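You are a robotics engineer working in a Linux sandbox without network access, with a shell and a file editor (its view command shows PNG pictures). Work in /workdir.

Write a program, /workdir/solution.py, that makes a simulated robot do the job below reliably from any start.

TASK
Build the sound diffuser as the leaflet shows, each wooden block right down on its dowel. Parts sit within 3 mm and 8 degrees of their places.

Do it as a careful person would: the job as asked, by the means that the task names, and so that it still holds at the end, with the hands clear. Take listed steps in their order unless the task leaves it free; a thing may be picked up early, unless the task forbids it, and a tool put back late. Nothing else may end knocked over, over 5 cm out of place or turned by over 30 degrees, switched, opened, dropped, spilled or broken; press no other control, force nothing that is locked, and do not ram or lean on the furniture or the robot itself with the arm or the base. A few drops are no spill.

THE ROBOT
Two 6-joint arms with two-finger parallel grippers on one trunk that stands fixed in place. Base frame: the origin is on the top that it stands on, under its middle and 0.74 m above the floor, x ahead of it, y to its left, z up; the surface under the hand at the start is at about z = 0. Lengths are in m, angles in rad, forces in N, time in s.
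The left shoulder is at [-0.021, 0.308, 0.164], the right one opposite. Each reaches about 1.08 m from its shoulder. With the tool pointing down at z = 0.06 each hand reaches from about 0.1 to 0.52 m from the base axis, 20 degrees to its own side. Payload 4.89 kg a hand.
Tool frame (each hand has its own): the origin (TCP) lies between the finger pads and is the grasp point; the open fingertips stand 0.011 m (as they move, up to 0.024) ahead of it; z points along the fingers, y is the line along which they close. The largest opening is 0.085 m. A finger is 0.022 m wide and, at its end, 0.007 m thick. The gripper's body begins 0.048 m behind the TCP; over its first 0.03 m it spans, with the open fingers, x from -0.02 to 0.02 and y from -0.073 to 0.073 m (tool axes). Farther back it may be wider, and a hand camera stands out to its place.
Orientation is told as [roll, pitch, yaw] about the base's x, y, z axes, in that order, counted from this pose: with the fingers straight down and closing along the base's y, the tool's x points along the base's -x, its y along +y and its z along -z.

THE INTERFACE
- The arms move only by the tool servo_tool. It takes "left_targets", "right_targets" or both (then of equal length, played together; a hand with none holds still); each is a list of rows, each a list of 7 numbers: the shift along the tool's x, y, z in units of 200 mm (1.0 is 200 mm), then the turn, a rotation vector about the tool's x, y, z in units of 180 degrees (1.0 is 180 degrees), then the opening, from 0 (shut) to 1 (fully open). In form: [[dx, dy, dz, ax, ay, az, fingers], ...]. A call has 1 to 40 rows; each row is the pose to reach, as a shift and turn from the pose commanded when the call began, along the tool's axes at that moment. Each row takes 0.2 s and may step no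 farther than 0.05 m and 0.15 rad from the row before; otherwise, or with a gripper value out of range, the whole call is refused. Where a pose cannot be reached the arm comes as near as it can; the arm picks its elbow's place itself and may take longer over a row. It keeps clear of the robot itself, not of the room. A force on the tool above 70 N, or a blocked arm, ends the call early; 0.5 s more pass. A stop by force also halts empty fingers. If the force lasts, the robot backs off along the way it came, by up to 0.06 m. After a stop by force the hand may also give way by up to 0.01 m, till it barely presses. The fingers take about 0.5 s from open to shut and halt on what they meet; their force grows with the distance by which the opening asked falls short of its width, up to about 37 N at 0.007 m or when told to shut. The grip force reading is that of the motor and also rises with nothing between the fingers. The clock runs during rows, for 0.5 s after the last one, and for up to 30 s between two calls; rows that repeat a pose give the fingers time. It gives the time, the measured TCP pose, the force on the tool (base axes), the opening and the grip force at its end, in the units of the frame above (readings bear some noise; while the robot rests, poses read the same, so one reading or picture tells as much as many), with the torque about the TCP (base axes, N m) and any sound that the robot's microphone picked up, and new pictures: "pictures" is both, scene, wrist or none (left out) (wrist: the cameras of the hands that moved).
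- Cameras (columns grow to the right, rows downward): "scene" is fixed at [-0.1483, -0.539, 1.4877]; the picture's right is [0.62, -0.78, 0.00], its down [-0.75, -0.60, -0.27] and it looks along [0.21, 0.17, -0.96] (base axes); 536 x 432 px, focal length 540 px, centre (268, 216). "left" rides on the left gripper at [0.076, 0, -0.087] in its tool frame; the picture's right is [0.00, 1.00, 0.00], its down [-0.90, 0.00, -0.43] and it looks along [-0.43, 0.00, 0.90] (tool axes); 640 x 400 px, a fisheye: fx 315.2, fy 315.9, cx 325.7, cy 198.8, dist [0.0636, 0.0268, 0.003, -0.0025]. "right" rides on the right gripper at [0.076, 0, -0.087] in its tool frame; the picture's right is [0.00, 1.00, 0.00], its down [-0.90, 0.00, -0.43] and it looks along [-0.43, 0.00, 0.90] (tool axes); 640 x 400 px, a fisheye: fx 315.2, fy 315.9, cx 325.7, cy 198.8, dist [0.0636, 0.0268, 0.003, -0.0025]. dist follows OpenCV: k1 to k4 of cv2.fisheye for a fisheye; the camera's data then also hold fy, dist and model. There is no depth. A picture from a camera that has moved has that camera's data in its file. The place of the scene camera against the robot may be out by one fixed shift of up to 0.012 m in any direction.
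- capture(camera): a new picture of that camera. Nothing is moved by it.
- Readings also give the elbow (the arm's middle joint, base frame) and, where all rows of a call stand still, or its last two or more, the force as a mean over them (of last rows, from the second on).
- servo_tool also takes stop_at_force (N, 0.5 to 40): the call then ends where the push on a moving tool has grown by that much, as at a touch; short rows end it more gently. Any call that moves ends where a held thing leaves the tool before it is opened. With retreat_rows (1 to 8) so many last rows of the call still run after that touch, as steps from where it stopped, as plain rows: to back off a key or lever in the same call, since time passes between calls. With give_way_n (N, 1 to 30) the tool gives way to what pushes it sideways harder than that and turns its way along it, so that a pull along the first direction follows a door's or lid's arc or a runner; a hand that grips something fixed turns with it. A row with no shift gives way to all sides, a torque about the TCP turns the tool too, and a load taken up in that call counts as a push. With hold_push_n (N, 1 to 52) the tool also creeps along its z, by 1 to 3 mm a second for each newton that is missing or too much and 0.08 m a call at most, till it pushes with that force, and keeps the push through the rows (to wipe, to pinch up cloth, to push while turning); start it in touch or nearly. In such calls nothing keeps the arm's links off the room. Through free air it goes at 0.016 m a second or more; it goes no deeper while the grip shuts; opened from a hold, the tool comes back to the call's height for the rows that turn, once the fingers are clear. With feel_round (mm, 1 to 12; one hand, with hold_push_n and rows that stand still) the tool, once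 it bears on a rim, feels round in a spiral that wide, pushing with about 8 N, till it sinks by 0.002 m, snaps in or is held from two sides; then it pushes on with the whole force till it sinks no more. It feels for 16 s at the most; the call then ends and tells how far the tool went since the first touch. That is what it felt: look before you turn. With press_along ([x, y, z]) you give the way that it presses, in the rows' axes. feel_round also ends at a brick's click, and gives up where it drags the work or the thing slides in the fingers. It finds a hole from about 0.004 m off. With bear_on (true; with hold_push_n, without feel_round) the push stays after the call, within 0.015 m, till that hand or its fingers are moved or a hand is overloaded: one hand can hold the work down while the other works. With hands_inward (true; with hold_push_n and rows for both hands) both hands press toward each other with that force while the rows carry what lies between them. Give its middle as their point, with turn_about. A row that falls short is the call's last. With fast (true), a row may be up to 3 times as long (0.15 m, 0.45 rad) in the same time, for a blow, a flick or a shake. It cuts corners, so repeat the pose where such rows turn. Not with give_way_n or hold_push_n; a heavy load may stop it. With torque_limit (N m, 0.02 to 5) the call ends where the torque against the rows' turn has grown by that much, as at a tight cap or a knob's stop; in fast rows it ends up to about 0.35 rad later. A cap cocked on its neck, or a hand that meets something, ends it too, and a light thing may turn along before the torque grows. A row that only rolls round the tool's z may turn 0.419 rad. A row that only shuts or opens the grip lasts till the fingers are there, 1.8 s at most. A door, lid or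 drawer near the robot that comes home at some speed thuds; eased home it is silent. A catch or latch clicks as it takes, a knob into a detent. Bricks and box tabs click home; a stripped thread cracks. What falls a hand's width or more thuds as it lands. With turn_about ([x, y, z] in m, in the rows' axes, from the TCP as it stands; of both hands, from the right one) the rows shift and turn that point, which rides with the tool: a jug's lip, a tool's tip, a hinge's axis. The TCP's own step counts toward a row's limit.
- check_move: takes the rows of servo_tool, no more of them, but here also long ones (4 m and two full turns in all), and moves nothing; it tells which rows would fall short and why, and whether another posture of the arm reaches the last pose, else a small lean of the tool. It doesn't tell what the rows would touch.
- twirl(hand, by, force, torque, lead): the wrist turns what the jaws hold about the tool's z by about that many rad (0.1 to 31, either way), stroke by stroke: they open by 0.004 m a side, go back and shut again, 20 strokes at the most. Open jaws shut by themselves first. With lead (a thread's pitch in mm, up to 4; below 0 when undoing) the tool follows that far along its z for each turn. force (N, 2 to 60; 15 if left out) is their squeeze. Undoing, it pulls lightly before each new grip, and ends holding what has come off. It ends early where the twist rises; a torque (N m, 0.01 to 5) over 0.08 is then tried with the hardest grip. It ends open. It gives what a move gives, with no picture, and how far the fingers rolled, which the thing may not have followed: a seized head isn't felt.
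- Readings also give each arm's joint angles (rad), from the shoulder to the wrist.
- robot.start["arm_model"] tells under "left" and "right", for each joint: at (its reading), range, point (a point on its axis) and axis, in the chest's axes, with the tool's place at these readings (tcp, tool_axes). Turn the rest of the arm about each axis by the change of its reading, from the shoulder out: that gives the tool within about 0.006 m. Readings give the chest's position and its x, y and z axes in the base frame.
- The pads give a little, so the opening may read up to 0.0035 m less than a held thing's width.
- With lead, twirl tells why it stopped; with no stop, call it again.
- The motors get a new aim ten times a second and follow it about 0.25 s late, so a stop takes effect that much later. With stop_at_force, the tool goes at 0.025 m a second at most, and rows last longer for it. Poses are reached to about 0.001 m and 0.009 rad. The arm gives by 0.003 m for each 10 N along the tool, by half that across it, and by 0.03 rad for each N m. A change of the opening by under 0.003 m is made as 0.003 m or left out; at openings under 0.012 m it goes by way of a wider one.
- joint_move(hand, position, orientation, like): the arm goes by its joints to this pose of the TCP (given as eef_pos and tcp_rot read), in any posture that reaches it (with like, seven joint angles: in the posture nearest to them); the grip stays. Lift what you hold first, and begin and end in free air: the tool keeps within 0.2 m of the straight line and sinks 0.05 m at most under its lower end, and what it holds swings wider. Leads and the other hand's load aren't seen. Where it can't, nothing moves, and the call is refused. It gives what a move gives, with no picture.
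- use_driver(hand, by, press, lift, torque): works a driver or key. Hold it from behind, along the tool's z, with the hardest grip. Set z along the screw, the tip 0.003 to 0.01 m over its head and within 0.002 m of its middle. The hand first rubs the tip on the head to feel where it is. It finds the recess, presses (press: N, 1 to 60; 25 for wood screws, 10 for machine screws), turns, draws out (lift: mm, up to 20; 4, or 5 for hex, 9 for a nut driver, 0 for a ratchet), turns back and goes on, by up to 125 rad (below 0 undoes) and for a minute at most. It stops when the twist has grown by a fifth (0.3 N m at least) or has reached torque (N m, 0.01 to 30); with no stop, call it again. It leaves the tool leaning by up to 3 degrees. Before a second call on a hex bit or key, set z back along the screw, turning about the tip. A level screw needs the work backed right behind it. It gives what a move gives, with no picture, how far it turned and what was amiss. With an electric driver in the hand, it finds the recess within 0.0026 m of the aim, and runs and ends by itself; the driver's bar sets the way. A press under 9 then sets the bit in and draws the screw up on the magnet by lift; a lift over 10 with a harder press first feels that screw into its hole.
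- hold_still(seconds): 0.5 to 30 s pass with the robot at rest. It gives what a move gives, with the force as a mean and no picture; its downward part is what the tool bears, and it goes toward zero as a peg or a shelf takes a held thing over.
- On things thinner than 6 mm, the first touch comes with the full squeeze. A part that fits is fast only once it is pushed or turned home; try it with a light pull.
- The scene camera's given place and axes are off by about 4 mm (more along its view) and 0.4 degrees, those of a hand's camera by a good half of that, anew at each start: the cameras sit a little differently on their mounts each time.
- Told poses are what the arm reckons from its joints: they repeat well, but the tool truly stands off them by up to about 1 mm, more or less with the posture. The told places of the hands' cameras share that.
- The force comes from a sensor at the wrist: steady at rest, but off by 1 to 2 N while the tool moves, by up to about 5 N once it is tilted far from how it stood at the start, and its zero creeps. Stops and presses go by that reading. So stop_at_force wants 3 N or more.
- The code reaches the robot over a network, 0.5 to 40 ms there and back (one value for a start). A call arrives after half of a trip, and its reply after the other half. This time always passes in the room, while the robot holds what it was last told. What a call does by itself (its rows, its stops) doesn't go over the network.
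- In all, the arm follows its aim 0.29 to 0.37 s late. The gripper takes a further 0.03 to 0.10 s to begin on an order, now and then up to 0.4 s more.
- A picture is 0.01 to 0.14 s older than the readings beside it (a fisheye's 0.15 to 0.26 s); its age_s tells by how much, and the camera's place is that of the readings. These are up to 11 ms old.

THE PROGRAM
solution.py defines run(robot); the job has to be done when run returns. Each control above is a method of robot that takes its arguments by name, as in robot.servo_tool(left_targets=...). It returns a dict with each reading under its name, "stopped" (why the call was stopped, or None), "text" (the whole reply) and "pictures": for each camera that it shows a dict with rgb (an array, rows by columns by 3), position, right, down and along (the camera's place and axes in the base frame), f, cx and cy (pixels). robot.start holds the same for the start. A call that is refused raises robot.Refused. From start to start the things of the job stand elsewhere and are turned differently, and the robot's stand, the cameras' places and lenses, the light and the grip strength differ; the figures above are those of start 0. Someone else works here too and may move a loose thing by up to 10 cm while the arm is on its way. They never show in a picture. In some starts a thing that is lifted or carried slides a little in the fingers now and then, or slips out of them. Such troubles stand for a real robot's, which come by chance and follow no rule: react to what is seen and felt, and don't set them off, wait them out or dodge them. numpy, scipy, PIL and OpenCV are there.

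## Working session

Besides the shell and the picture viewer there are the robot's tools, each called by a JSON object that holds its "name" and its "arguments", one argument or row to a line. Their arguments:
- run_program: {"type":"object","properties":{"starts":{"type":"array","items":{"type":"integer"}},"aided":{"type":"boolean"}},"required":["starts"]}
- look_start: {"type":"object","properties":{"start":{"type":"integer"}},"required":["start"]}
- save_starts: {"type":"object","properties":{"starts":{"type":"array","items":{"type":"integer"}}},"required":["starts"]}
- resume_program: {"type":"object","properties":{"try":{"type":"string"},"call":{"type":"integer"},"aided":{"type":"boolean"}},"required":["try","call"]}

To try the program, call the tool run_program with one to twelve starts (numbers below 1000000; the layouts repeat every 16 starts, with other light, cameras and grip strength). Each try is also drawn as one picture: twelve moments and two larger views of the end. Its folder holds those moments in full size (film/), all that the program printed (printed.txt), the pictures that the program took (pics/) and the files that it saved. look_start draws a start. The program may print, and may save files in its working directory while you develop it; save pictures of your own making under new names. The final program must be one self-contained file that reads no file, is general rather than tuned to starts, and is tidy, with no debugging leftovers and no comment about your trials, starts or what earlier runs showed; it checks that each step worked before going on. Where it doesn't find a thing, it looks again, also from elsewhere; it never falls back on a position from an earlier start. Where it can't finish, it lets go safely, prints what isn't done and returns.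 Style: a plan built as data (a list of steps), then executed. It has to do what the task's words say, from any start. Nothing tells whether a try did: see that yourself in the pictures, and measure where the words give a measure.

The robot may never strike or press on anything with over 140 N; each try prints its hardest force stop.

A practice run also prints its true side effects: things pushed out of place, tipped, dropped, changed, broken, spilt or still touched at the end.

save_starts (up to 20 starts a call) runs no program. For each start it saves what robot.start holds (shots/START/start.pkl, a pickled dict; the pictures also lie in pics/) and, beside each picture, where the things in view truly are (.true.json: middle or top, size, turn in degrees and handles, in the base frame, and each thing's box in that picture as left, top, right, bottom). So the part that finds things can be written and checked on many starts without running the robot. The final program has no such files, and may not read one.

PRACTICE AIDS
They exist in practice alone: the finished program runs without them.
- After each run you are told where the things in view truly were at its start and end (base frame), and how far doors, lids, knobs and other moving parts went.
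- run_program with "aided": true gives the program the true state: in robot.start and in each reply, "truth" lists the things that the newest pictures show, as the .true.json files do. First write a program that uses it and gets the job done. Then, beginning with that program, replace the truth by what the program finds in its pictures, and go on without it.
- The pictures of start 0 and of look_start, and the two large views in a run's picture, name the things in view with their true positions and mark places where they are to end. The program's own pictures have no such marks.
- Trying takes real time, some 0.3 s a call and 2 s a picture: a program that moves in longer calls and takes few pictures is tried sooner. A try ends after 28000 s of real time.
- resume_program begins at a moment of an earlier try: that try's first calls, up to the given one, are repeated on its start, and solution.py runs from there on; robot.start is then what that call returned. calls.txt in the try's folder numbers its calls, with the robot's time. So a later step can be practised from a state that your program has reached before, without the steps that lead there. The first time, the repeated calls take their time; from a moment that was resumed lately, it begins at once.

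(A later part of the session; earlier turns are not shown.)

{"name": "run_program", "arguments": {
  "starts": [66,67,68,69,72,74,75,76,78,79]
}}

```text
start 66: the program ran to its end; ended at 1963 s after 729 calls; force stops 0; side effects: none; picture: runs/021_start66/film.png
truly, at the start (base frame, m): dowel board middle [0.256, -0.305, 0.016], turned -93.0 degrees; padauk block middle [0.36, -0.74, 0.04], turned -179.0 degrees; maple block middle [0.192, -0.664, 0.015], turned -156.0 degrees; walnut block middle [0.482, -0.666, 0.053], turned -101.0 degrees; cherry block middle [0.151, -0.763, 0.028], turned 9.0 degrees; padauk block middle [0.283, -0.582, 0.04], turned -101.0 degrees; cherry block middle [0.118, -0.54, 0.028], turned -65.0 degrees; walnut block middle [0.416, -0.595, 0.053], turned -108.0 degrees; cherry block middle [0.291, 0.099, 0.028], turned 37.0 degrees; padauk block middle [0.28, -0.471, 0.04], turned 177.0 degrees; maple block middle [0.206, -0.509, 0.015], turned -100.0 degrees; walnut block middle [0.416, -0.46, 0.053], turned -121.0 degrees; maple block middle [0.201, 0.107, 0.015], turned -80.0 degrees; padauk block middle [0.394, 0.014, 0.04], turned -76.0 degrees; maple block middle [0.318, 0.025, 0.015], turned -89.0 degrees; walnut block middle [0.372, -0.057, 0.053], turned -56.0 degrees
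truly, at the end (base frame, m): dowel board middle [0.253, -0.305, 0.016], turned -93.0 degrees; padauk block middle [0.24, -0.304, 0.058], turned 86.0 degrees; maple block middle [0.327, -0.268, 0.033], turned -3.0 degrees; walnut block middle [0.324, -0.309, 0.071], turned 86.0 degrees; cherry block middle [0.193, -0.386, 0.046], turned -4.0 degrees; padauk block middle [0.279, -0.349, 0.058], turned 87.0 degrees; cherry block middle [0.287, -0.223, 0.046], turned 86.0 degrees; walnut block middle [0.235, -0.388, 0.071], turned 86.0 degrees; cherry block middle [0.322, -0.352, 0.046], turned -93.0 degrees; padauk block middle [0.318, -0.393, 0.058], turned -93.0 degrees; maple block middle [0.238, -0.346, 0.033], turned -93.0 degrees; walnut block middle [0.284, -0.265, 0.071], turned 87.0 degrees; maple block middle [0.203, -0.218, 0.033], turned 176.0 degrees; padauk block middle [0.329, -0.226, 0.058], turned 177.0 degrees; maple block middle [0.277, -0.391, 0.033], turned 176.0 degrees; walnut block middle [0.245, -0.22, 0.071], turned 176.0 degrees
the maple block cannot be taken as planned; trying anew
the padauk block slipped from the fingers; trying anew
the padauk block slipped from the fingers; trying anew
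the padauk block cannot be taken as planned; trying anew
the padauk block slipped from the fingers; trying anew
the padauk block cannot be taken as planned; trying anew
the walnut block slipped from the fingers; trying anew
The diffuser is built.

start 67: the program ran to its end; ended at 2429 s after 769 calls; force stops 0; side effects: ms orange b was pushed out of place; picture: runs/021_start67/film.png
truly, at the start (base frame, m): dowel board middle [0.268, -0.4, 0.016], turned -93.0 degrees; padauk block middle [0.33, -0.878, 0.04], turned -88.0 degrees; maple block middle [0.042, -0.715, 0.015], turned -43.0 degrees; walnut block middle [0.276, -0.781, 0.053], turned -128.0 degrees; cherry block middle [0.092, -0.825, 0.028], turned 179.0 degrees; padauk block middle [0.297, -0.698, 0.04], turned -75.0 degrees; cherry block middle [0.178, -0.663, 0.028], turned -90.0 degrees; walnut block middle [0.372, -0.687, 0.053], turned -87.0 degrees; cherry block middle [0.41, 0.026, 0.028], turned -112.0 degrees; padauk block middle [0.245, -0.604, 0.04], turned -71.0 degrees; maple block middle [0.109, -0.532, 0.015], turned -22.0 degrees; walnut block middle [0.362, -0.577, 0.053], turned -97.0 degrees; maple block middle [0.181, 0.005, 0.015], turned -93.0 degrees; padauk block middle [0.413, -0.07, 0.04], turned 88.0 degrees; maple block middle [0.257, -0.123, 0.015], turned -102.0 degrees; walnut block middle [0.432, -0.168, 0.053], turned -78.0 degrees
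truly, at the end (base frame, m): dowel board middle [0.268, -0.402, 0.016], turned -93.0 degrees; padauk block middle [0.255, -0.401, 0.058], turned -91.0 degrees; maple block middle [0.341, -0.363, 0.033], turned 177.0 degrees; walnut block middle [0.251, -0.485, 0.071], turned -92.0 degrees; cherry block middle [0.214, -0.399, 0.046], turned -3.0 degrees; padauk block middle [0.335, -0.489, 0.058], turned -3.0 degrees; cherry block middle [0.338, -0.447, 0.046], turned 177.0 degrees; walnut block middle [0.212, -0.441, 0.071], turned 88.0 degrees; cherry block middle [0.301, -0.319, 0.046], turned 87.0 degrees; padauk block middle [0.343, -0.321, 0.058], turned -93.0 degrees; maple block middle [0.253, -0.443, 0.033], turned 88.0 degrees; walnut block middle [0.515, -0.264, 0.022], turned 171.0 degrees; maple block middle [0.294, -0.487, 0.033], turned -3.0 degrees; padauk block middle [0.295, -0.445, 0.058], turned -3.0 degrees; maple block middle [0.217, -0.315, 0.033], turned -93.0 degrees; walnut block middle [0.339, -0.405, 0.071], turned 177.0 degrees
the maple block cannot be taken as planned; trying anew
the padauk block slipped from the fingers; trying anew
the padauk block slipped from the fingers; trying anew
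the padauk block slipped from the fingers; trying anew
the walnut block slipped from the fingers; trying anew
a pose is out of the right arm's reach; trying anew
a pose is out of the right arm's reach; trying anew
Stopped: no block can be brought to the next dowel. Not done: set walnut block 5; look the diffuser over.

start 68: the program ran to its end; ended at 1134 s after 411 calls; force stops 0; side effects: none; picture: runs/021_start68/film.png
truly, at the start (base frame, m): dowel board middle [0.32, -0.325, 0.016], turned -82.0 degrees; padauk block middle [0.335, -0.792, 0.04], turned 118.0 degrees; maple block middle [0.053, -0.677, 0.015], turned 130.0 degrees; walnut block middle [0.408, -0.665, 0.053], turned -149.0 degrees; cherry block middle [0.226, -0.762, 0.028], turned 81.0 degrees; padauk block middle [0.341, -0.596, 0.04], turned -86.0 degrees; cherry block middle [0.152, -0.592, 0.028], turned -116.0 degrees; walnut block middle [0.487, -0.572, 0.053], turned -78.0 degrees; cherry block middle [0.344, 0.12, 0.028], turned -97.0 degrees; padauk block middle [0.252, -0.493, 0.04], turned -81.0 degrees; maple block middle [0.249, -0.561, 0.015], turned -108.0 degrees; walnut block middle [0.418, -0.497, 0.053], turned -107.0 degrees; maple block middle [0.199, 0.104, 0.015], turned -28.0 degrees; padauk block middle [0.329, 0.036, 0.04], turned -93.0 degrees; maple block middle [0.191, -0.018, 0.015], turned -118.0 degrees; walnut block middle [0.39, -0.028, 0.053], turned -63.0 degrees
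truly, at the end (base frame, m): dowel board middle [0.32, -0.324, 0.016], turned -83.0 degrees; padauk block middle [0.38, -0.231, 0.058], turned 7.0 degrees; maple block middle [0.385, -0.273, 0.033], turned 98.0 degrees; walnut block middle [0.39, -0.315, 0.071], turned -83.0 degrees; cherry block middle [0.396, -0.357, 0.046], turned -83.0 degrees; padauk block middle [0.4, -0.398, 0.058], turned 7.0 degrees; cherry block middle [0.338, -0.236, 0.046], turned 7.0 degrees; walnut block middle [0.343, -0.278, 0.071], turned -83.0 degrees; cherry block middle [0.349, -0.32, 0.046], turned -173.0 degrees; padauk block middle [0.354, -0.361, 0.058], turned 97.0 degrees; maple block middle [0.359, -0.404, 0.033], turned 97.0 degrees; walnut block middle [0.296, -0.242, 0.071], turned -173.0 degrees; maple block middle [0.312, -0.367, 0.033], turned -173.0 degrees; padauk block middle [0.306, -0.325, 0.058], turned -83.0 degrees; maple block middle [0.302, -0.284, 0.033], turned 97.0 degrees; walnut block middle [0.317, -0.409, 0.071], turned 7.0 degrees
The diffuser is built.

start 69: the program ran to its end; ended at 1911 s after 701 calls; force stops 0; side effects: none; picture: runs/021_start69/film.png
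truly, at the start (base frame, m): dowel board middle [0.305, -0.428, 0.016], turned 101.0 degrees; padauk block middle [0.289, -0.837, 0.04], turned -122.0 degrees; maple block middle [0.194, -0.713, 0.015], turned -123.0 degrees; walnut block middle [0.482, -0.657, 0.053], turned -116.0 degrees; cherry block middle [0.091, -0.737, 0.028], turned 87.0 degrees; padauk block middle [0.287, -0.674, 0.04], turned -92.0 degrees; cherry block middle [0.123, -0.583, 0.028], turned -99.0 degrees; walnut block middle [0.361, -0.68, 0.053], turned -76.0 degrees; cherry block middle [0.325, 0.031, 0.028], turned -161.0 degrees; padauk block middle [0.296, -0.618, 0.04], turned -91.0 degrees; maple block middle [0.214, -0.603, 0.015], turned -82.0 degrees; walnut block middle [0.371, -0.601, 0.053], turned -61.0 degrees; maple block middle [0.087, -0.092, 0.015], turned 19.0 degrees; padauk block middle [0.336, -0.08, 0.04], turned -105.0 degrees; maple block middle [0.182, -0.082, 0.015], turned -124.0 degrees; walnut block middle [0.383, -0.164, 0.053], turned -110.0 degrees
truly, at the end (base frame, m): dowel board middle [0.306, -0.425, 0.016], turned 101.0 degrees; padauk block middle [0.368, -0.456, 0.058], turned 101.0 degrees; maple block middle [0.376, -0.497, 0.033], turned -81.0 degrees; walnut block middle [0.335, -0.505, 0.071], turned 11.0 degrees; cherry block middle [0.36, -0.415, 0.046], turned 10.0 degrees; padauk block middle [0.252, -0.521, 0.058], turned -79.0 degrees; cherry block middle [0.345, -0.333, 0.046], turned -170.0 degrees; walnut block middle [0.236, -0.438, 0.071], turned 101.0 degrees; cherry block middle [0.294, -0.513, 0.046], turned -79.0 degrees; padauk block middle [0.319, -0.423, 0.058], turned 11.0 degrees; maple block middle [0.311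, -0.381, 0.033], turned -169.0 degrees; walnut block middle [0.286, -0.472, 0.071], turned -170.0 degrees; maple block middle [0.327, -0.464, 0.033], turned 11.0 degrees; padauk block middle [0.27, -0.39, 0.058], turned -80.0 degrees; maple block middle [0.244, -0.48, 0.033], turned 11.0 degrees; walnut block middle [0.353, -0.374, 0.071], turned 10.0 degrees
the cherry block slipped from the fingers; trying anew
the cherry block slipped from the fingers; trying anew
the cherry block slipped from the fingers; trying anew
the cherry block cannot be taken as planned; trying anew
the cherry block cannot be taken as planned; trying anew
the walnut block slipped from the fingers; trying anew
a pose is out of the right arm's reach; trying anew
the walnut block slipped from the fingers; trying anew
The diffuser is built.

start 72: the program ran to its end; ended at 1280 s after 479 calls; force stops 0; side effects: none; picture: runs/021_start72/film.png
truly, at the start (base frame, m): dowel board middle [0.297, -0.42, 0.016], turned -90.0 degrees; padauk block middle [0.378, -0.809, 0.04], turned -110.0 degrees; maple block middle [0.208, -0.845, 0.015], turned -26.0 degrees; walnut block middle [0.297, -0.757, 0.053], turned -164.0 degrees; cherry block middle [0.111, -0.82, 0.028], turned 141.0 degrees; padauk block middle [0.299, -0.677, 0.04], turned -90.0 degrees; cherry block middle [0.23, -0.726, 0.028], turned -80.0 degrees; walnut block middle [0.458, -0.65, 0.053], turned -85.0 degrees; cherry block middle [0.298, -0.036, 0.028], turned 171.0 degrees; padauk block middle [0.297, -0.605, 0.04], turned -88.0 degrees; maple block middle [0.149, -0.583, 0.015], turned -98.0 degrees; walnut block middle [0.362, -0.597, 0.053], turned -101.0 degrees; maple block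 middle [0.133, -0.074, 0.015], turned -109.0 degrees; padauk block middle [0.47, -0.066, 0.04], turned 83.0 degrees; maple block middle [0.259, -0.168, 0.015], turned -88.0 degrees; walnut block middle [0.405, -0.149, 0.053], turned -94.0 degrees
truly, at the end (base frame, m): dowel board middle [0.299, -0.419, 0.016], turned -91.0 degrees; padauk block middle [0.371, -0.336, 0.058], turned 89.0 degrees; maple block middle [0.37, -0.378, 0.033], turned 90.0 degrees; walnut block middle [0.329, -0.377, 0.071], turned 89.0 degrees; cherry block middle [0.37, -0.462, 0.046], turned 89.0 degrees; padauk block middle [0.369, -0.504, 0.058], turned 89.0 degrees; cherry block middle [0.328, -0.42, 0.046], turned -91.0 degrees; walnut block middle [0.244, -0.46, 0.071], turned 89.0 degrees; cherry block middle [0.33, -0.335, 0.046], turned -1.0 degrees; padauk block middle [0.328, -0.461, 0.058], turned 179.0 degrees; maple block middle [0.286, -0.377, 0.033], turned -1.0 degrees; walnut block middle [0.37, -0.42, 0.071], turned -91.0 degrees; maple block middle [0.327, -0.504, 0.033], turned -1.0 degrees; padauk block middle [0.286, -0.418, 0.058], turned -1.0 degrees; maple block middle [0.286, -0.461, 0.033], turned 89.0 degrees; walnut block middle [0.285, -0.503, 0.071], turned -1.0 degrees
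The diffuser is built.

start 74: the program ran to its end; ended at 1561 s after 600 calls; force stops 0; side effects: none; picture: runs/021_start74/film.png
truly, at the start (base frame, m): dowel board middle [0.286, -0.512, 0.016], turned -7.0 degrees; padauk block middle [0.293, -0.958, 0.04], turned 124.0 degrees; maple block middle [0.284, -0.878, 0.015], turned -63.0 degrees; walnut block middle [0.42, -0.854, 0.053], turned -70.0 degrees; cherry block middle [0.056, -0.931, 0.028], turned -55.0 degrees; padauk block middle [0.298, -0.785, 0.04], turned -67.0 degrees; cherry block middle [0.102, -0.767, 0.028], turned -125.0 degrees; walnut block middle [0.377, -0.772, 0.053], turned -89.0 degrees; cherry block middle [0.338, -0.172, 0.028], turned 134.0 degrees; padauk block middle [0.279, -0.709, 0.04], turned -118.0 degrees; maple block middle [0.149, -0.683, 0.015], turned 107.0 degrees; walnut block middle [0.387, -0.687, 0.053], turned -94.0 degrees; maple block middle [0.157, -0.161, 0.015], turned -116.0 degrees; padauk block middle [0.461, -0.174, 0.04], turned -51.0 degrees; maple block middle [0.127, -0.26, 0.015], turned -85.0 degrees; walnut block middle [0.376, -0.249, 0.053], turned -105.0 degrees
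truly, at the end (base frame, m): dowel board middle [0.285, -0.51, 0.016], turned -9.0 degrees; padauk block middle [0.379, -0.453, 0.058], turned 81.0 degrees; maple block middle [0.324, -0.53, 0.033], turned -9.0 degrees; walnut block middle [0.248, -0.475, 0.071], turned 171.0 degrees; cherry block middle [0.36, -0.578, 0.046], turned -8.0 degrees; padauk block middle [0.331, -0.488, 0.058], turned -99.0 degrees; cherry block middle [0.338, -0.447, 0.046], turned -99.0 degrees; walnut block middle [0.318, -0.571, 0.071], turned 171.0 degrees; cherry block middle [0.207, -0.468, 0.046], turned 171.0 degrees; padauk block middle [0.283, -0.523, 0.058], turned -99.0 degrees; maple block middle [0.372, -0.495, 0.033], turned 81.0 degrees; walnut block middle [0.366, -0.536, 0.071], turned -99.0 degrees; maple block middle [0.194, -0.552, 0.033], turned -10.0 degrees; padauk block middle [0.235, -0.558, 0.058], turned -99.0 degrees; maple block middle [0.242, -0.516, 0.033], turned 171.0 degrees; walnut block middle [0.2, -0.51, 0.071], turned -9.0 degrees
the maple block slipped from the fingers; trying anew
the maple block slipped from the fingers; trying anew
the maple block cannot be taken as planned; trying anew
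the cherry block cannot be taken as planned; trying anew
the walnut block slipped from the fingers; trying anew
The diffuser is built.

start 75: the program ran to its end; ended at 1313 s after 516 calls; force stops 0; side effects: none; picture: runs/021_start75/film.png
truly, at the start (base frame, m): dowel board middle [0.294, -0.325, 0.016], turned 22.0 degrees; padauk block middle [0.321, -0.744, 0.04], turned 58.0 degrees; maple block middle [0.233, -0.667, 0.015], turned -158.0 degrees; walnut block middle [0.35, -0.671, 0.053], turned -120.0 degrees; cherry block middle [0.109, -0.639, 0.028], turned -96.0 degrees; padauk block middle [0.292, -0.593, 0.04], turned -63.0 degrees; cherry block middle [0.187, -0.597, 0.028], turned -88.0 degrees; walnut block middle [0.379, -0.591, 0.053], turned 2.0 degrees; cherry block middle [0.284, 0.029, 0.028], turned -5.0 degrees; padauk block middle [0.299, -0.521, 0.04], turned -52.0 degrees; maple block middle [0.197, -0.525, 0.015], turned -119.0 degrees; walnut block middle [0.373, -0.505, 0.053], turned -73.0 degrees; maple block middle [0.281, 0.134, 0.015], turned -122.0 degrees; padauk block middle [0.347, 0.041, 0.04], turned 20.0 degrees; maple block middle [0.254, -0.038, 0.015], turned -110.0 degrees; walnut block middle [0.466, -0.076, 0.053], turned -68.0 degrees
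truly, at the end (base frame, m): dowel board middle [0.294, -0.323, 0.016], turned 22.0 degrees; padauk block middle [0.345, -0.225, 0.058], turned 22.0 degrees; maple block middle [0.361, -0.265, 0.033], turned -68.0 degrees; walnut block middle [0.245, -0.312, 0.071], turned -68.0 degrees; cherry block middle [0.307, -0.242, 0.046], turned -68.0 degrees; padauk block middle [0.322, -0.281, 0.058], turned -68.0 degrees; cherry block middle [0.393, -0.343, 0.046], turned 22.0 degrees; walnut block middle [0.377, -0.303, 0.071], turned -158.0 degrees; cherry block middle [0.284, -0.296, 0.046], turned -159.0 degrees; padauk block middle [0.299, -0.335, 0.058], turned 22.0 degrees; maple block middle [0.261, -0.351, 0.033], turned -68.0 degrees; walnut block middle [0.354, -0.358, 0.071], turned -158.0 degrees; maple block middle [0.338, -0.319, 0.033], turned -158.0 degrees; padauk block middle [0.277, -0.39, 0.058], turned -158.0 degrees; maple block middle [0.229, -0.273, 0.033], turned -158.0 degrees; walnut block middle [0.222, -0.367, 0.071], turned -157.0 degrees
The diffuser is built.

start 76: the program ran to its end; ended at 1974 s after 727 calls; force stops 0; side effects: none; picture: runs/021_start76/film.png
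truly, at the start (base frame, m): dowel board middle [0.195, -0.218, 0.016], turned 105.0 degrees; padauk block middle [0.336, -0.679, 0.04], turned 30.0 degrees; maple block middle [0.216, -0.572, 0.015], turned -59.0 degrees; walnut block middle [0.434, -0.541, 0.053], turned -101.0 degrees; cherry block middle [0.114, -0.699, 0.028], turned 175.0 degrees; padauk block middle [0.3, -0.518, 0.04], turned -58.0 degrees; cherry block middle [0.218, -0.484, 0.028], turned 56.0 degrees; walnut block middle [0.444, -0.481, 0.053], turned -89.0 degrees; cherry block middle [0.394, 0.1, 0.028], turned -70.0 degrees; padauk block middle [0.371, -0.33, 0.04], turned -102.0 degrees; maple block middle [0.297, -0.447, 0.015], turned -91.0 degrees; walnut block middle [0.386, -0.409, 0.053], turned 2.0 degrees; maple block middle [0.142, 0.172, 0.015], turned -79.0 degrees; padauk block middle [0.309, 0.104, 0.04], turned 71.0 degrees; maple block middle [0.153, -0.011, 0.015], turned -104.0 degrees; walnut block middle [0.394, 0.01, 0.053], turned -106.0 degrees
truly, at the end (base frame, m): dowel board middle [0.196, -0.217, 0.016], turned 105.0 degrees; padauk block middle [0.148, -0.316, 0.058], turned -75.0 degrees; maple block middle [0.219, -0.255, 0.033], turned 105.0 degrees; walnut block middle [0.179, -0.265, 0.071], turned 104.0 degrees; cherry block middle [0.229, -0.122, 0.046], turned 15.0 degrees; padauk block middle [0.107, -0.154, 0.058], turned 15.0 degrees; cherry block middle [0.249, -0.204, 0.046], turned -76.0 degrees; walnut block middle [0.23, -0.295, 0.071], turned -166.0 degrees; cherry block middle [0.189, -0.306, 0.046], turned 15.0 degrees; padauk block middle [0.209, -0.214, 0.058], turned -165.0 degrees; maple block middle [0.138, -0.276, 0.033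], turned 104.0 degrees; walnut block middle [0.188, -0.132, 0.071], turned -166.0 degrees; maple block middle [0.147, -0.143, 0.033], turned 16.0 degrees; padauk block middle [0.158, -0.184, 0.058], turned 105.0 degrees; maple block middle [0.198, -0.174, 0.033], turned -166.0 degrees; walnut block middle [0.239, -0.163, 0.071], turned 14.0 degrees
the maple block slipped from the fingers; trying anew
the maple block slipped from the fingers; trying anew
the maple block slipped from the fingers; trying anew
the maple block slipped from the fingers; trying anew
the walnut block slipped from the fingers; trying anew
the walnut block slipped from the fingers; trying anew
a pose is out of the right arm's reach; trying anew
a pose is out of the right arm's reach; trying anew
The diffuser is built.

start 78: the program ran to its end; ended at 1135 s after 420 calls; force stops 0; side effects: none; picture: runs/021_start78/film.png
truly, at the start (base frame, m): dowel board middle [0.288, -0.04, 0.016], turned -94.0 degrees; padauk block middle [0.342, -0.44, 0.04], turned -65.0 degrees; maple block middle [0.162, -0.266, 0.015], turned -81.0 degrees; walnut block middle [0.46, -0.33, 0.053], turned -84.0 degrees; cherry block middle [0.261, -0.456, 0.028], turned -23.0 degrees; padauk block middle [0.353, -0.316, 0.04], turned -81.0 degrees; cherry block middle [0.227, -0.274, 0.028], turned -92.0 degrees; walnut block middle [0.462, -0.201, 0.053], turned -74.0 degrees; cherry block middle [0.339, 0.4, 0.028], turned -72.0 degrees; padauk block middle [0.279, -0.21, 0.04], turned -91.0 degrees; maple block middle [0.221, -0.205, 0.015], turned -98.0 degrees; walnut block middle [0.356, -0.247, 0.053], turned -90.0 degrees; maple block middle [0.15, 0.279, 0.015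], turned -54.0 degrees; padauk block middle [0.38, 0.33, 0.04], turned -88.0 degrees; maple block middle [0.273, 0.321, 0.015], turned -22.0 degrees; walnut block middle [0.385, 0.257, 0.053], turned -63.0 degrees
truly, at the end (base frame, m): dowel board middle [0.288, -0.041, 0.016], turned -94.0 degrees; padauk block middle [0.364, 0.039, 0.058], turned -94.0 degrees; maple block middle [0.278, 0.002, 0.033], turned -3.0 degrees; walnut block middle [0.32, 0.0, 0.071], turned 176.0 degrees; cherry block middle [0.228, -0.121, 0.046], turned 86.0 degrees; padauk block middle [0.275, -0.04, 0.058], turned 176.0 degrees; cherry block middle [0.234, -0.038, 0.046], turned -4.0 degrees; walnut block middle [0.231, -0.079, 0.071], turned -4.0 degrees; cherry block middle [0.317, -0.043, 0.046], turned 87.0 degrees; padauk block middle [0.354, -0.129, 0.058], turned 176.0 degrees; maple block middle [0.312, -0.126, 0.033], turned 86.0 degrees; walnut block middle [0.27, -0.124, 0.071], turned -93.0 degrees; maple block middle [0.239, 0.046, 0.033], turned 177.0 degrees; padauk block middle [0.236, 0.005, 0.058], turned 86.0 degrees; maple block middle [0.273, -0.082, 0.033], turned 176.0 degrees; walnut block middle [0.359, -0.045, 0.071], turned 86.0 degrees
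The diffuser is built.

start 79: the program ran to its end; ended at 1554 s after 527 calls; force stops 0; side effects: none; picture: runs/021_start79/film.png
truly, at the start (base frame, m): dowel board middle [0.297, -0.42, 0.016], turned -90.0 degrees; padauk block middle [0.347, -0.878, 0.04], turned -123.0 degrees; maple block middle [0.213, -0.77, 0.015], turned 81.0 degrees; walnut block middle [0.385, -0.768, 0.053], turned -125.0 degrees; cherry block middle [0.249, -0.849, 0.028], turned -33.0 degrees; padauk block middle [0.291, -0.642, 0.04], turned -64.0 degrees; cherry block middle [0.116, -0.607, 0.028], turned -108.0 degrees; walnut block middle [0.363, -0.69, 0.053], turned -81.0 degrees; cherry block middle [0.386, -0.051, 0.028], turned 29.0 degrees; padauk block middle [0.286, -0.57, 0.04], turned 0.0 degrees; maple block middle [0.217, -0.603, 0.015], turned 50.0 degrees; walnut block middle [0.4, -0.575, 0.053], turned 172.0 degrees; maple block middle [0.102, -0.065, 0.015], turned -90.0 degrees; padauk block middle [0.295, -0.049, 0.04], turned 65.0 degrees; maple block middle [0.217, -0.152, 0.015], turned -113.0 degrees; walnut block middle [0.428, -0.13, 0.053], turned -68.0 degrees
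truly, at the end (base frame, m): dowel board middle [0.297, -0.422, 0.016], turned -90.0 degrees; padauk block middle [0.368, -0.338, 0.058], turned 179.0 degrees; maple block middle [0.368, -0.38, 0.033], turned -90.0 degrees; walnut block middle [0.385, -0.768, 0.053], turned -125.0 degrees; cherry block middle [0.368, -0.464, 0.046], turned 180.0 degrees; padauk block middle [0.367, -0.506, 0.058], turned 90.0 degrees; cherry block middle [0.326, -0.422, 0.046], turned 0.0 degrees; walnut block middle [0.363, -0.69, 0.053], turned -81.0 degrees; cherry block middle [0.242, -0.422, 0.046], turned 90.0 degrees; padauk block middle [0.224, 0.161, 0.02], turned -67.0 degrees; maple block middle [0.242, -0.338, 0.033], turned 90.0 degrees; walnut block middle [0.4, -0.575, 0.053], turned 172.0 degrees; maple block middle [0.284, -0.38, 0.033], turned 0.0 degrees; padauk block middle [0.326, -0.464, 0.058], turned -90.0 degrees; maple block middle [0.326, -0.506, 0.033], turned 0.0 degrees; walnut block middle [0.428, -0.13, 0.053], turned -68.0 degrees
the maple block slipped from the fingers; trying anew
the maple block cannot be taken as planned; trying anew
the cherry block slipped from the fingers; trying anew
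the cherry block slipped from the fingers; trying anew
the padauk block slipped from the fingers; trying anew
the padauk block slipped from the fingers; trying anew
Stopped: no block can be brought to the next dowel. Not done: set padauk block 5; set walnut block 1; set walnut block 2; set walnut block 3; set walnut block 4; set walnut block 5; look the diffuser over.
```

```bash
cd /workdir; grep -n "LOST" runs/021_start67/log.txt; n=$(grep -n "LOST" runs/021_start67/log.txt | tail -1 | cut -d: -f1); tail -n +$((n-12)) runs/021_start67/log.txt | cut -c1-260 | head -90
```

```text
298: 733.7 LOST padauk (0.3805 -0.8753 0.2260 y-177.7)
316: 766.8 LOST padauk (0.3642 -0.8774 0.2255 y-177.0)
341: 849.5 LOST padauk (0.5024 -0.9080 0.1814 y-7.5)
444:1208.3 LOST walnut (0.4966 -0.0961 0.3002 y-166.4)
1172.6     fit_block [0.1 -0.0 -0.3 mm 3 6 -3 mrad] 0.96 47
1172.6   view 123 right (0.1989 0.0257 0.1336 y30.3) cpu 161
1175.7    lower True h -0.0120 dz -0.5 [0.2 -0.3 0.5 mm 0 0 0 mrad] [-2.6, -0.4, 0.6]
1179.4   view 124 right (0.1995 0.0261 0.2562 y30.3) cpu 162
1179.4   planned padauk (2, 1) 0.15 cpu 167
1179.4 PICK right walnut w (0.363 -0.577 0.052 z1.00) m0.72/d0.22/p1.2 lean 0.00 -> None (0.4333 0.0220 0.0525 y0.0) z1   slant 0.0
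1190.9   view 125 right (0.3636 -0.5771 0.2511 y-95.7) cpu 167
1197.8   view 126 right (0.3623 -0.5763 0.1429 y-97.7) cpu 167
1200.8    lower False h 0.0000 dz 0.1 [-0.7 -0.4 -0.1 mm 0 -2 2 mrad] [-0.8, 0.8, -0.1]
1208.3    stop (0.4966 -0.0961 0.3002 y-166.4) [-1.1, -1.2, 0.0] 0.0299 stopped in row 20 (right hand): the held thing left the tool; the commanded pose is now the measured one []
1208.3   ! travel the walnut block slipped from the fingers
1208.3   ! put_down the walnut block slipped from the fingers
1208.3 LOST walnut (0.4966 -0.0961 0.3002 y-166.4)
1209.6    seat [] waiting set()
1212.9   view 127 right (0.5002 -0.1160 0.2525 y180.0) cpu 169
1212.9    new ['w (0.368 -0.232 0.052 z1.00) m0.86/d0.33/p0.0', 'w (0.434 -0.167 0.052 z1.00) m0.84/d0.31/p0.0']
1212.9    lacking [0, 0, 0, 2] missing ['w? (0.312 -0.068 0.052 z1.00) m0.00/d0.29/p1.2', 'w? (0.497 -0.096 0.052 z1.00) m0.00/d1.00/p0.0']
1212.9    fallen ['walnut'] [] cpu 173
1223.8   view 128 right (0.3969 -0.0080 0.2145 y-60.3) cpu 173
1223.8    lacking [0, 0, 0, 2] missing ['w? (0.312 -0.068 0.052 z1.00) m0.00/d0.29/p1.2', 'w? (0.497 -0.096 0.052 z1.00) m0.00/d1.00/p0.0']
1223.8    fallen ['walnut'] [] cpu 178
1234.6   view 129 right (0.2035 -0.0690 0.2423 y29.9) cpu 179
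1234.6    new ['w (0.312 -0.069 0.052 z1.00) m0.86/d0.32/p0.0']
1234.6    lacking [0, 0, 0, 1] missing ['w? (0.497 -0.096 0.052 z1.00) m0.00/d1.00/p0.0']
1234.6    fallen ['walnut'] [] cpu 185
1253.8   view 130 right (0.4601 -0.3144 0.2530 y120.3) cpu 186
1253.8    lacking [0, 0, 0, 1] missing ['w? (0.497 -0.096 0.052 z1.00) m0.00/d1.00/p0.0']
1253.8    fallen ['walnut'] [] cpu 195
1268.0   view 131 right (0.4997 0.0984 0.2434 y90.0) cpu 195
1268.0    lacking [0, 0, 0, 1] missing ['w? (0.497 -0.096 0.052 z1.00) m0.00/d1.00/p0.0']
1268.0    fallen ['walnut'] [] cpu 202
1282.2   view 132 right (0.5001 -0.3563 0.2522 y-149.9) cpu 203
1282.2    lacking [0, 0, 0, 1] missing ['w? (0.497 -0.096 0.052 z1.00) m0.00/d1.00/p0.0']
1282.2    fallen ['walnut'] [] cpu 212
1296.8   view 133 right (0.2674 -0.2198 0.2423 y-60.1) cpu 212
1296.8    lacking [0, 0, 0, 1] missing ['w? (0.497 -0.096 0.052 z1.00) m0.00/d1.00/p0.0']
1296.8    fallen ['walnut'] [] cpu 221
1310.3   view 134 right (0.4599 -0.1159 0.2536 y-0.1) cpu 222
1310.3    lacking [0, 0, 0, 1] missing ['w? (0.497 -0.096 0.052 z1.00) m0.00/d1.00/p0.0']
1310.3    fallen ['walnut'] [] cpu 231
1330.9   view 135 right (0.1969 -0.1094 0.2423 y150.3) cpu 232
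1330.9    lacking [0, 0, 0, 1] missing ['w? (0.497 -0.096 0.052 z1.00) m0.00/d1.00/p0.0']
1330.9    fallen ['walnut'] [] cpu 239
1343.9   view 136 right (0.5076 -0.4524 0.2430 y60.0) cpu 240
1343.9    lacking [0, 0, 0, 1] missing ['w? (0.497 -0.096 0.052 z1.00) m0.00/d1.00/p0.0']
1343.9    fallen ['walnut'] [] cpu 248
1360.9   view 137 right (0.3559 -0.3629 0.2430 y-149.9) cpu 248
1360.9    lacking [0, 0, 0, 1] missing ['w? (0.497 -0.096 0.052 z1.00) m0.00/d1.00/p0.0']
1360.9    fallen ['walnut'] [] cpu 258
1375.8   view 138 right (0.4198 -0.1574 0.2525 y-90.0) cpu 259
1375.8    lacking [0, 0, 0, 1] missing ['w? (0.497 -0.096 0.052 z1.00) m0.00/d1.00/p0.0']
1375.8    fallen ['walnut'] [] cpu 268
1394.9   view 139 right (0.2610 0.1592 0.2135 y90.0) cpu 268
1394.9    lacking [0, 0, 0, 1] missing ['w? (0.497 -0.096 0.052 z1.00) m0.00/d1.00/p0.0']
1394.9    fallen ['walnut'] [] cpu 278
1410.7   view 140 right (0.4738 -0.3964 0.2431 y0.1) cpu 278
1410.7    new ['m? (0.522 -0.225 0.015 z1.00) m0.63/d0.38/p0.0']
1410.7    lacking [0, 0, 0, 1] missing ['w? (0.497 -0.096 0.052 z1.00) m0.00/d1.00/p0.0']
1410.7    fallen ['walnut'] [] cpu 286
1410.7   planned padauk (2, 1) 0.30 cpu 288
1410.7 PICK right padauk p (0.163 -0.156 0.040 z1.00) m0.00/d0.40/p1.2 lean 0.00 -> (2, 1) (0.2572 -0.3988 0.0580 y177.1) z1   slant 0.0
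1436.9   view 141 right (0.1636 -0.1559 0.2261 y2.3) cpu 288
1436.9    lacking [0, 0, 0, 1] missing []
1443.5   view 142 right (0.1634 -0.1583 0.1177 y-0.0) cpu 288
1443.5    lacking [0, 0, 0, 1] missing []
1446.2    lower False h 0.0000 dz 0.4 [0.3 0.2 -0.4 mm 4 -2 4 mrad] [-0.7, -0.5, 0.8]
1465.4     fit_block [0.1 0.3 -0.2 mm 2 -6 -2 mrad] 0.98 45
1465.4   view 143 right (0.2568 -0.3981 0.2444 y-2.9) cpu 289
1465.4     fit_board [0.1 -0.7 0.0 mm 4 -2 0 mrad] 0.87 176
1469.6     fit_block [0.2 0.1 -0.2 mm 1 1 -2 mrad] 0.93 41
1469.6   view 144 right (0.2568 -0.3993 0.1885 y-2.9) cpu 289
1469.6     fit_board [0.2 -0.0 0.1 mm 6 -1 1 mrad] 0.84 158
1476.1    lower True h -0.0050 dz 10.4 [-0.2 0.5 -10.4 mm 1 1 2 mrad] [-1.4, 0.1, -1.2]
1494.2    stop (0.2544 -0.4004 0.1010 y-0.7) [2.7, 4.3, 8.5] 0.0401  ["right hand out of reach, approached as far as the arm can: row 2 (row 2: the arm would meet the robot's body; short by 0.0 m and 0.0 rad)"]
1494.2    FEEL padauk dz -0.3 [-1.7 1.6 0.3 mm 2 10 -37 mrad] 
1498.7   view 145 right (0.2534 -0.4006 0.2411 y0.0) cpu 289
1498.7     fit_board [0.2 -0.6 0.0 mm 2 1 0 mrad] 0.87 194
1498.7    seat [(2, 1)] waiting set()
1498.7   planned padauk (1, 0) 0.80 cpu 290
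1498.7 PICK right padauk p (0.297 -0.241 0.040 z1.00) m0.89/d0.17/p1.2 lean 0.20 -> (1, 0) (0.2160 -0.3553 0.0580 y-92.8) z1   slant 0.0
1507.6    not reached (0.2161 -0.3526 0.1024 y87.2) right hand would fall short: row 1 (row 1: the arm would meet the robot's body; short by 0.009 m and 0.07 rad; no clear posture reaches the last pose from here; it does with the tool turned by [0.017, 0.262, 
1507.6   ! reach_for a pose is out of the right arm's reach
1507.6   ! pick a pose is out of the right arm's reach
1508.5   planned padauk (1, 0) 0.91 cpu 291
1508.5 PICK right padauk p (0.297 -0.241 0.040 z1.00) m0.89/d0.17/p1.2 lean 0.40 -> (1, 0) (0.2160 -0.3553 0.0580 y-92.8) z1   slant 0.0
1519.0   view 146 right (0.3002 -0.2405 0.2279 y-6.9) cpu 291
1519.0    lacking [0, 0, 0, 1] missing []
1525.7   view 147 right (0.3012 -0.2429 0.1204 y-8.3) cpu 292
1525.7    lacking [0, 0, 0, 1] missing []
1528.5    lower False h 0.0000 dz 0.0 [0.0 0.0 -0.0 mm -3 -3 -3 mrad] [-2.1, -0.2, 0.1]
```

View /workdir/runs/021_start67/film.png

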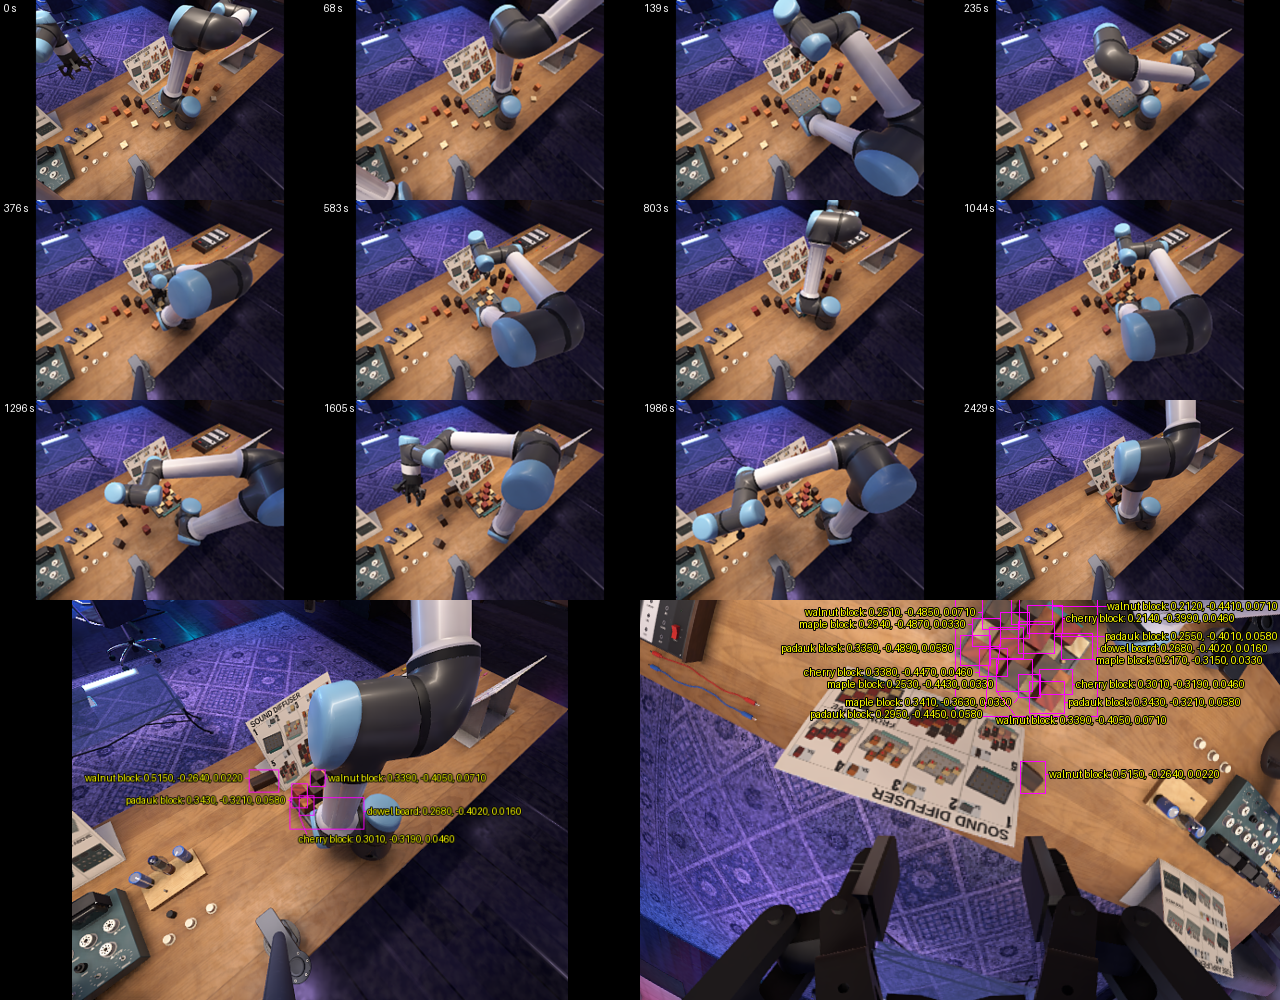

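```bash
cd /workdir; ls runs/021_start67/film; cat t44.py; tail -30 runs/021_start67/log.txt | cut -c1-220
```

```text
00_0s.png
01_68s.png
02_139s.png
03_235s.png
04_376s.png
05_583s.png
06_803s.png
07_1044s.png
08_1296s.png
09_1605s.png
10_1986s.png
11_2429s.png
exec(open('dev.py').read())
# t44.py RUN x y z halfsize n... : crops round a place, with outlines of known blocks
run=sys.argv[1];c=np.array(list(map(float,sys.argv[2:5])));h=int(sys.argv[5]);ims=[]
for n in map(int,sys.argv[6:]):
    v,b=loadv(run,n);sc=max(1,260//h)
    items=[(block_outline(x.solid,v.eye,0.004).mean(1) if block_outline(x.solid,v.eye,0.004).ndim==3 else block_outline(x.solid,v.eye,0.004),'yellow' if x.doubtful else 'cyan') for x in b.blocks if length(x.pose[:3,3]-c)<.15]
    u,w=v.project(c[None])[0].round().astype(int)
    ims.append(draw(v,items,sc,(u-h,w-h*3//4,u+h,w+h*3//4)))
sheet(ims,3)
2301.2     fit_board [-0.2 0.0 -0.6 mm 1 4 0 mrad] 0.86 98
2309.5    lower True h -0.0050 dz 10.5 [-0.3 0.2 -10.5 mm -2 -3 1 mrad] [-1.7, -1.7, -1.1]
2327.8    FEEL walnut dz -0.6 [-0.1 -0.7 0.6 mm -4 -4 16 mrad] 
2331.9   view 228 right (0.2993 -0.3601 0.2669 y87.3) cpu 411
2331.9     fit_board [0.3 -0.2 -0.9 mm 0 1 -2 mrad] 0.81 156
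2331.9    seat [(1, 2)] waiting set()
2340.9   view 229 right (0.2958 -0.3193 0.2930 y-119.5) cpu 412
2340.9    lacking [0, 0, 0, 1] missing []
2348.9   view 230 right (0.1946 -0.0664 0.2927 y-29.4) cpu 415
2348.9    lacking [0, 0, 0, 1] missing []
2358.0   view 231 right (0.3873 -0.6678 0.2599 y-149.9) cpu 416
2358.0    lacking [0, 0, 0, 1] missing []
2365.9   view 232 right (0.4591 -0.3730 0.3021 y90.2) cpu 418
2365.9    lacking [0, 0, 0, 1] missing []
2373.2   view 233 right (0.2074 -0.4610 0.2587 y180.0) cpu 419
2373.2    lacking [0, 0, 0, 1] missing []
2379.8   view 234 right (0.4997 -0.6293 0.2934 y-90.1) cpu 421
2379.8    lacking [0, 0, 0, 1] missing []
2386.5   view 235 right (0.1734 -0.3481 0.2585 y-30.0) cpu 422
2386.5    lacking [0, 0, 0, 1] missing []
2394.6   view 236 right (0.1032 0.1159 0.2921 y59.9) cpu 425
2394.6    lacking [0, 0, 0, 1] missing []
2399.8   view 237 right (0.0248 -0.1337 0.3021 y60.2) cpu 426
2399.8    lacking [0, 0, 0, 1] missing []
2412.7   view 238 right (0.5311 -0.4612 0.3024 y180.0) cpu 428
2412.7    lacking [0, 0, 0, 1] missing []
2420.9   view 239 right (0.5007 0.1700 0.2878 y-90.0) cpu 430
2420.9    lacking [0, 0, 0, 1] missing []
2420.9   planned walnut (0, 1) None cpu 432
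2428.8 END cpu 432
```

```bash
cd /workdir; python3 t44.py 021_start67 0.515 -0.264 0.02 110 127 128 130 131 132 134 138 140
```

```text
(no output)
```

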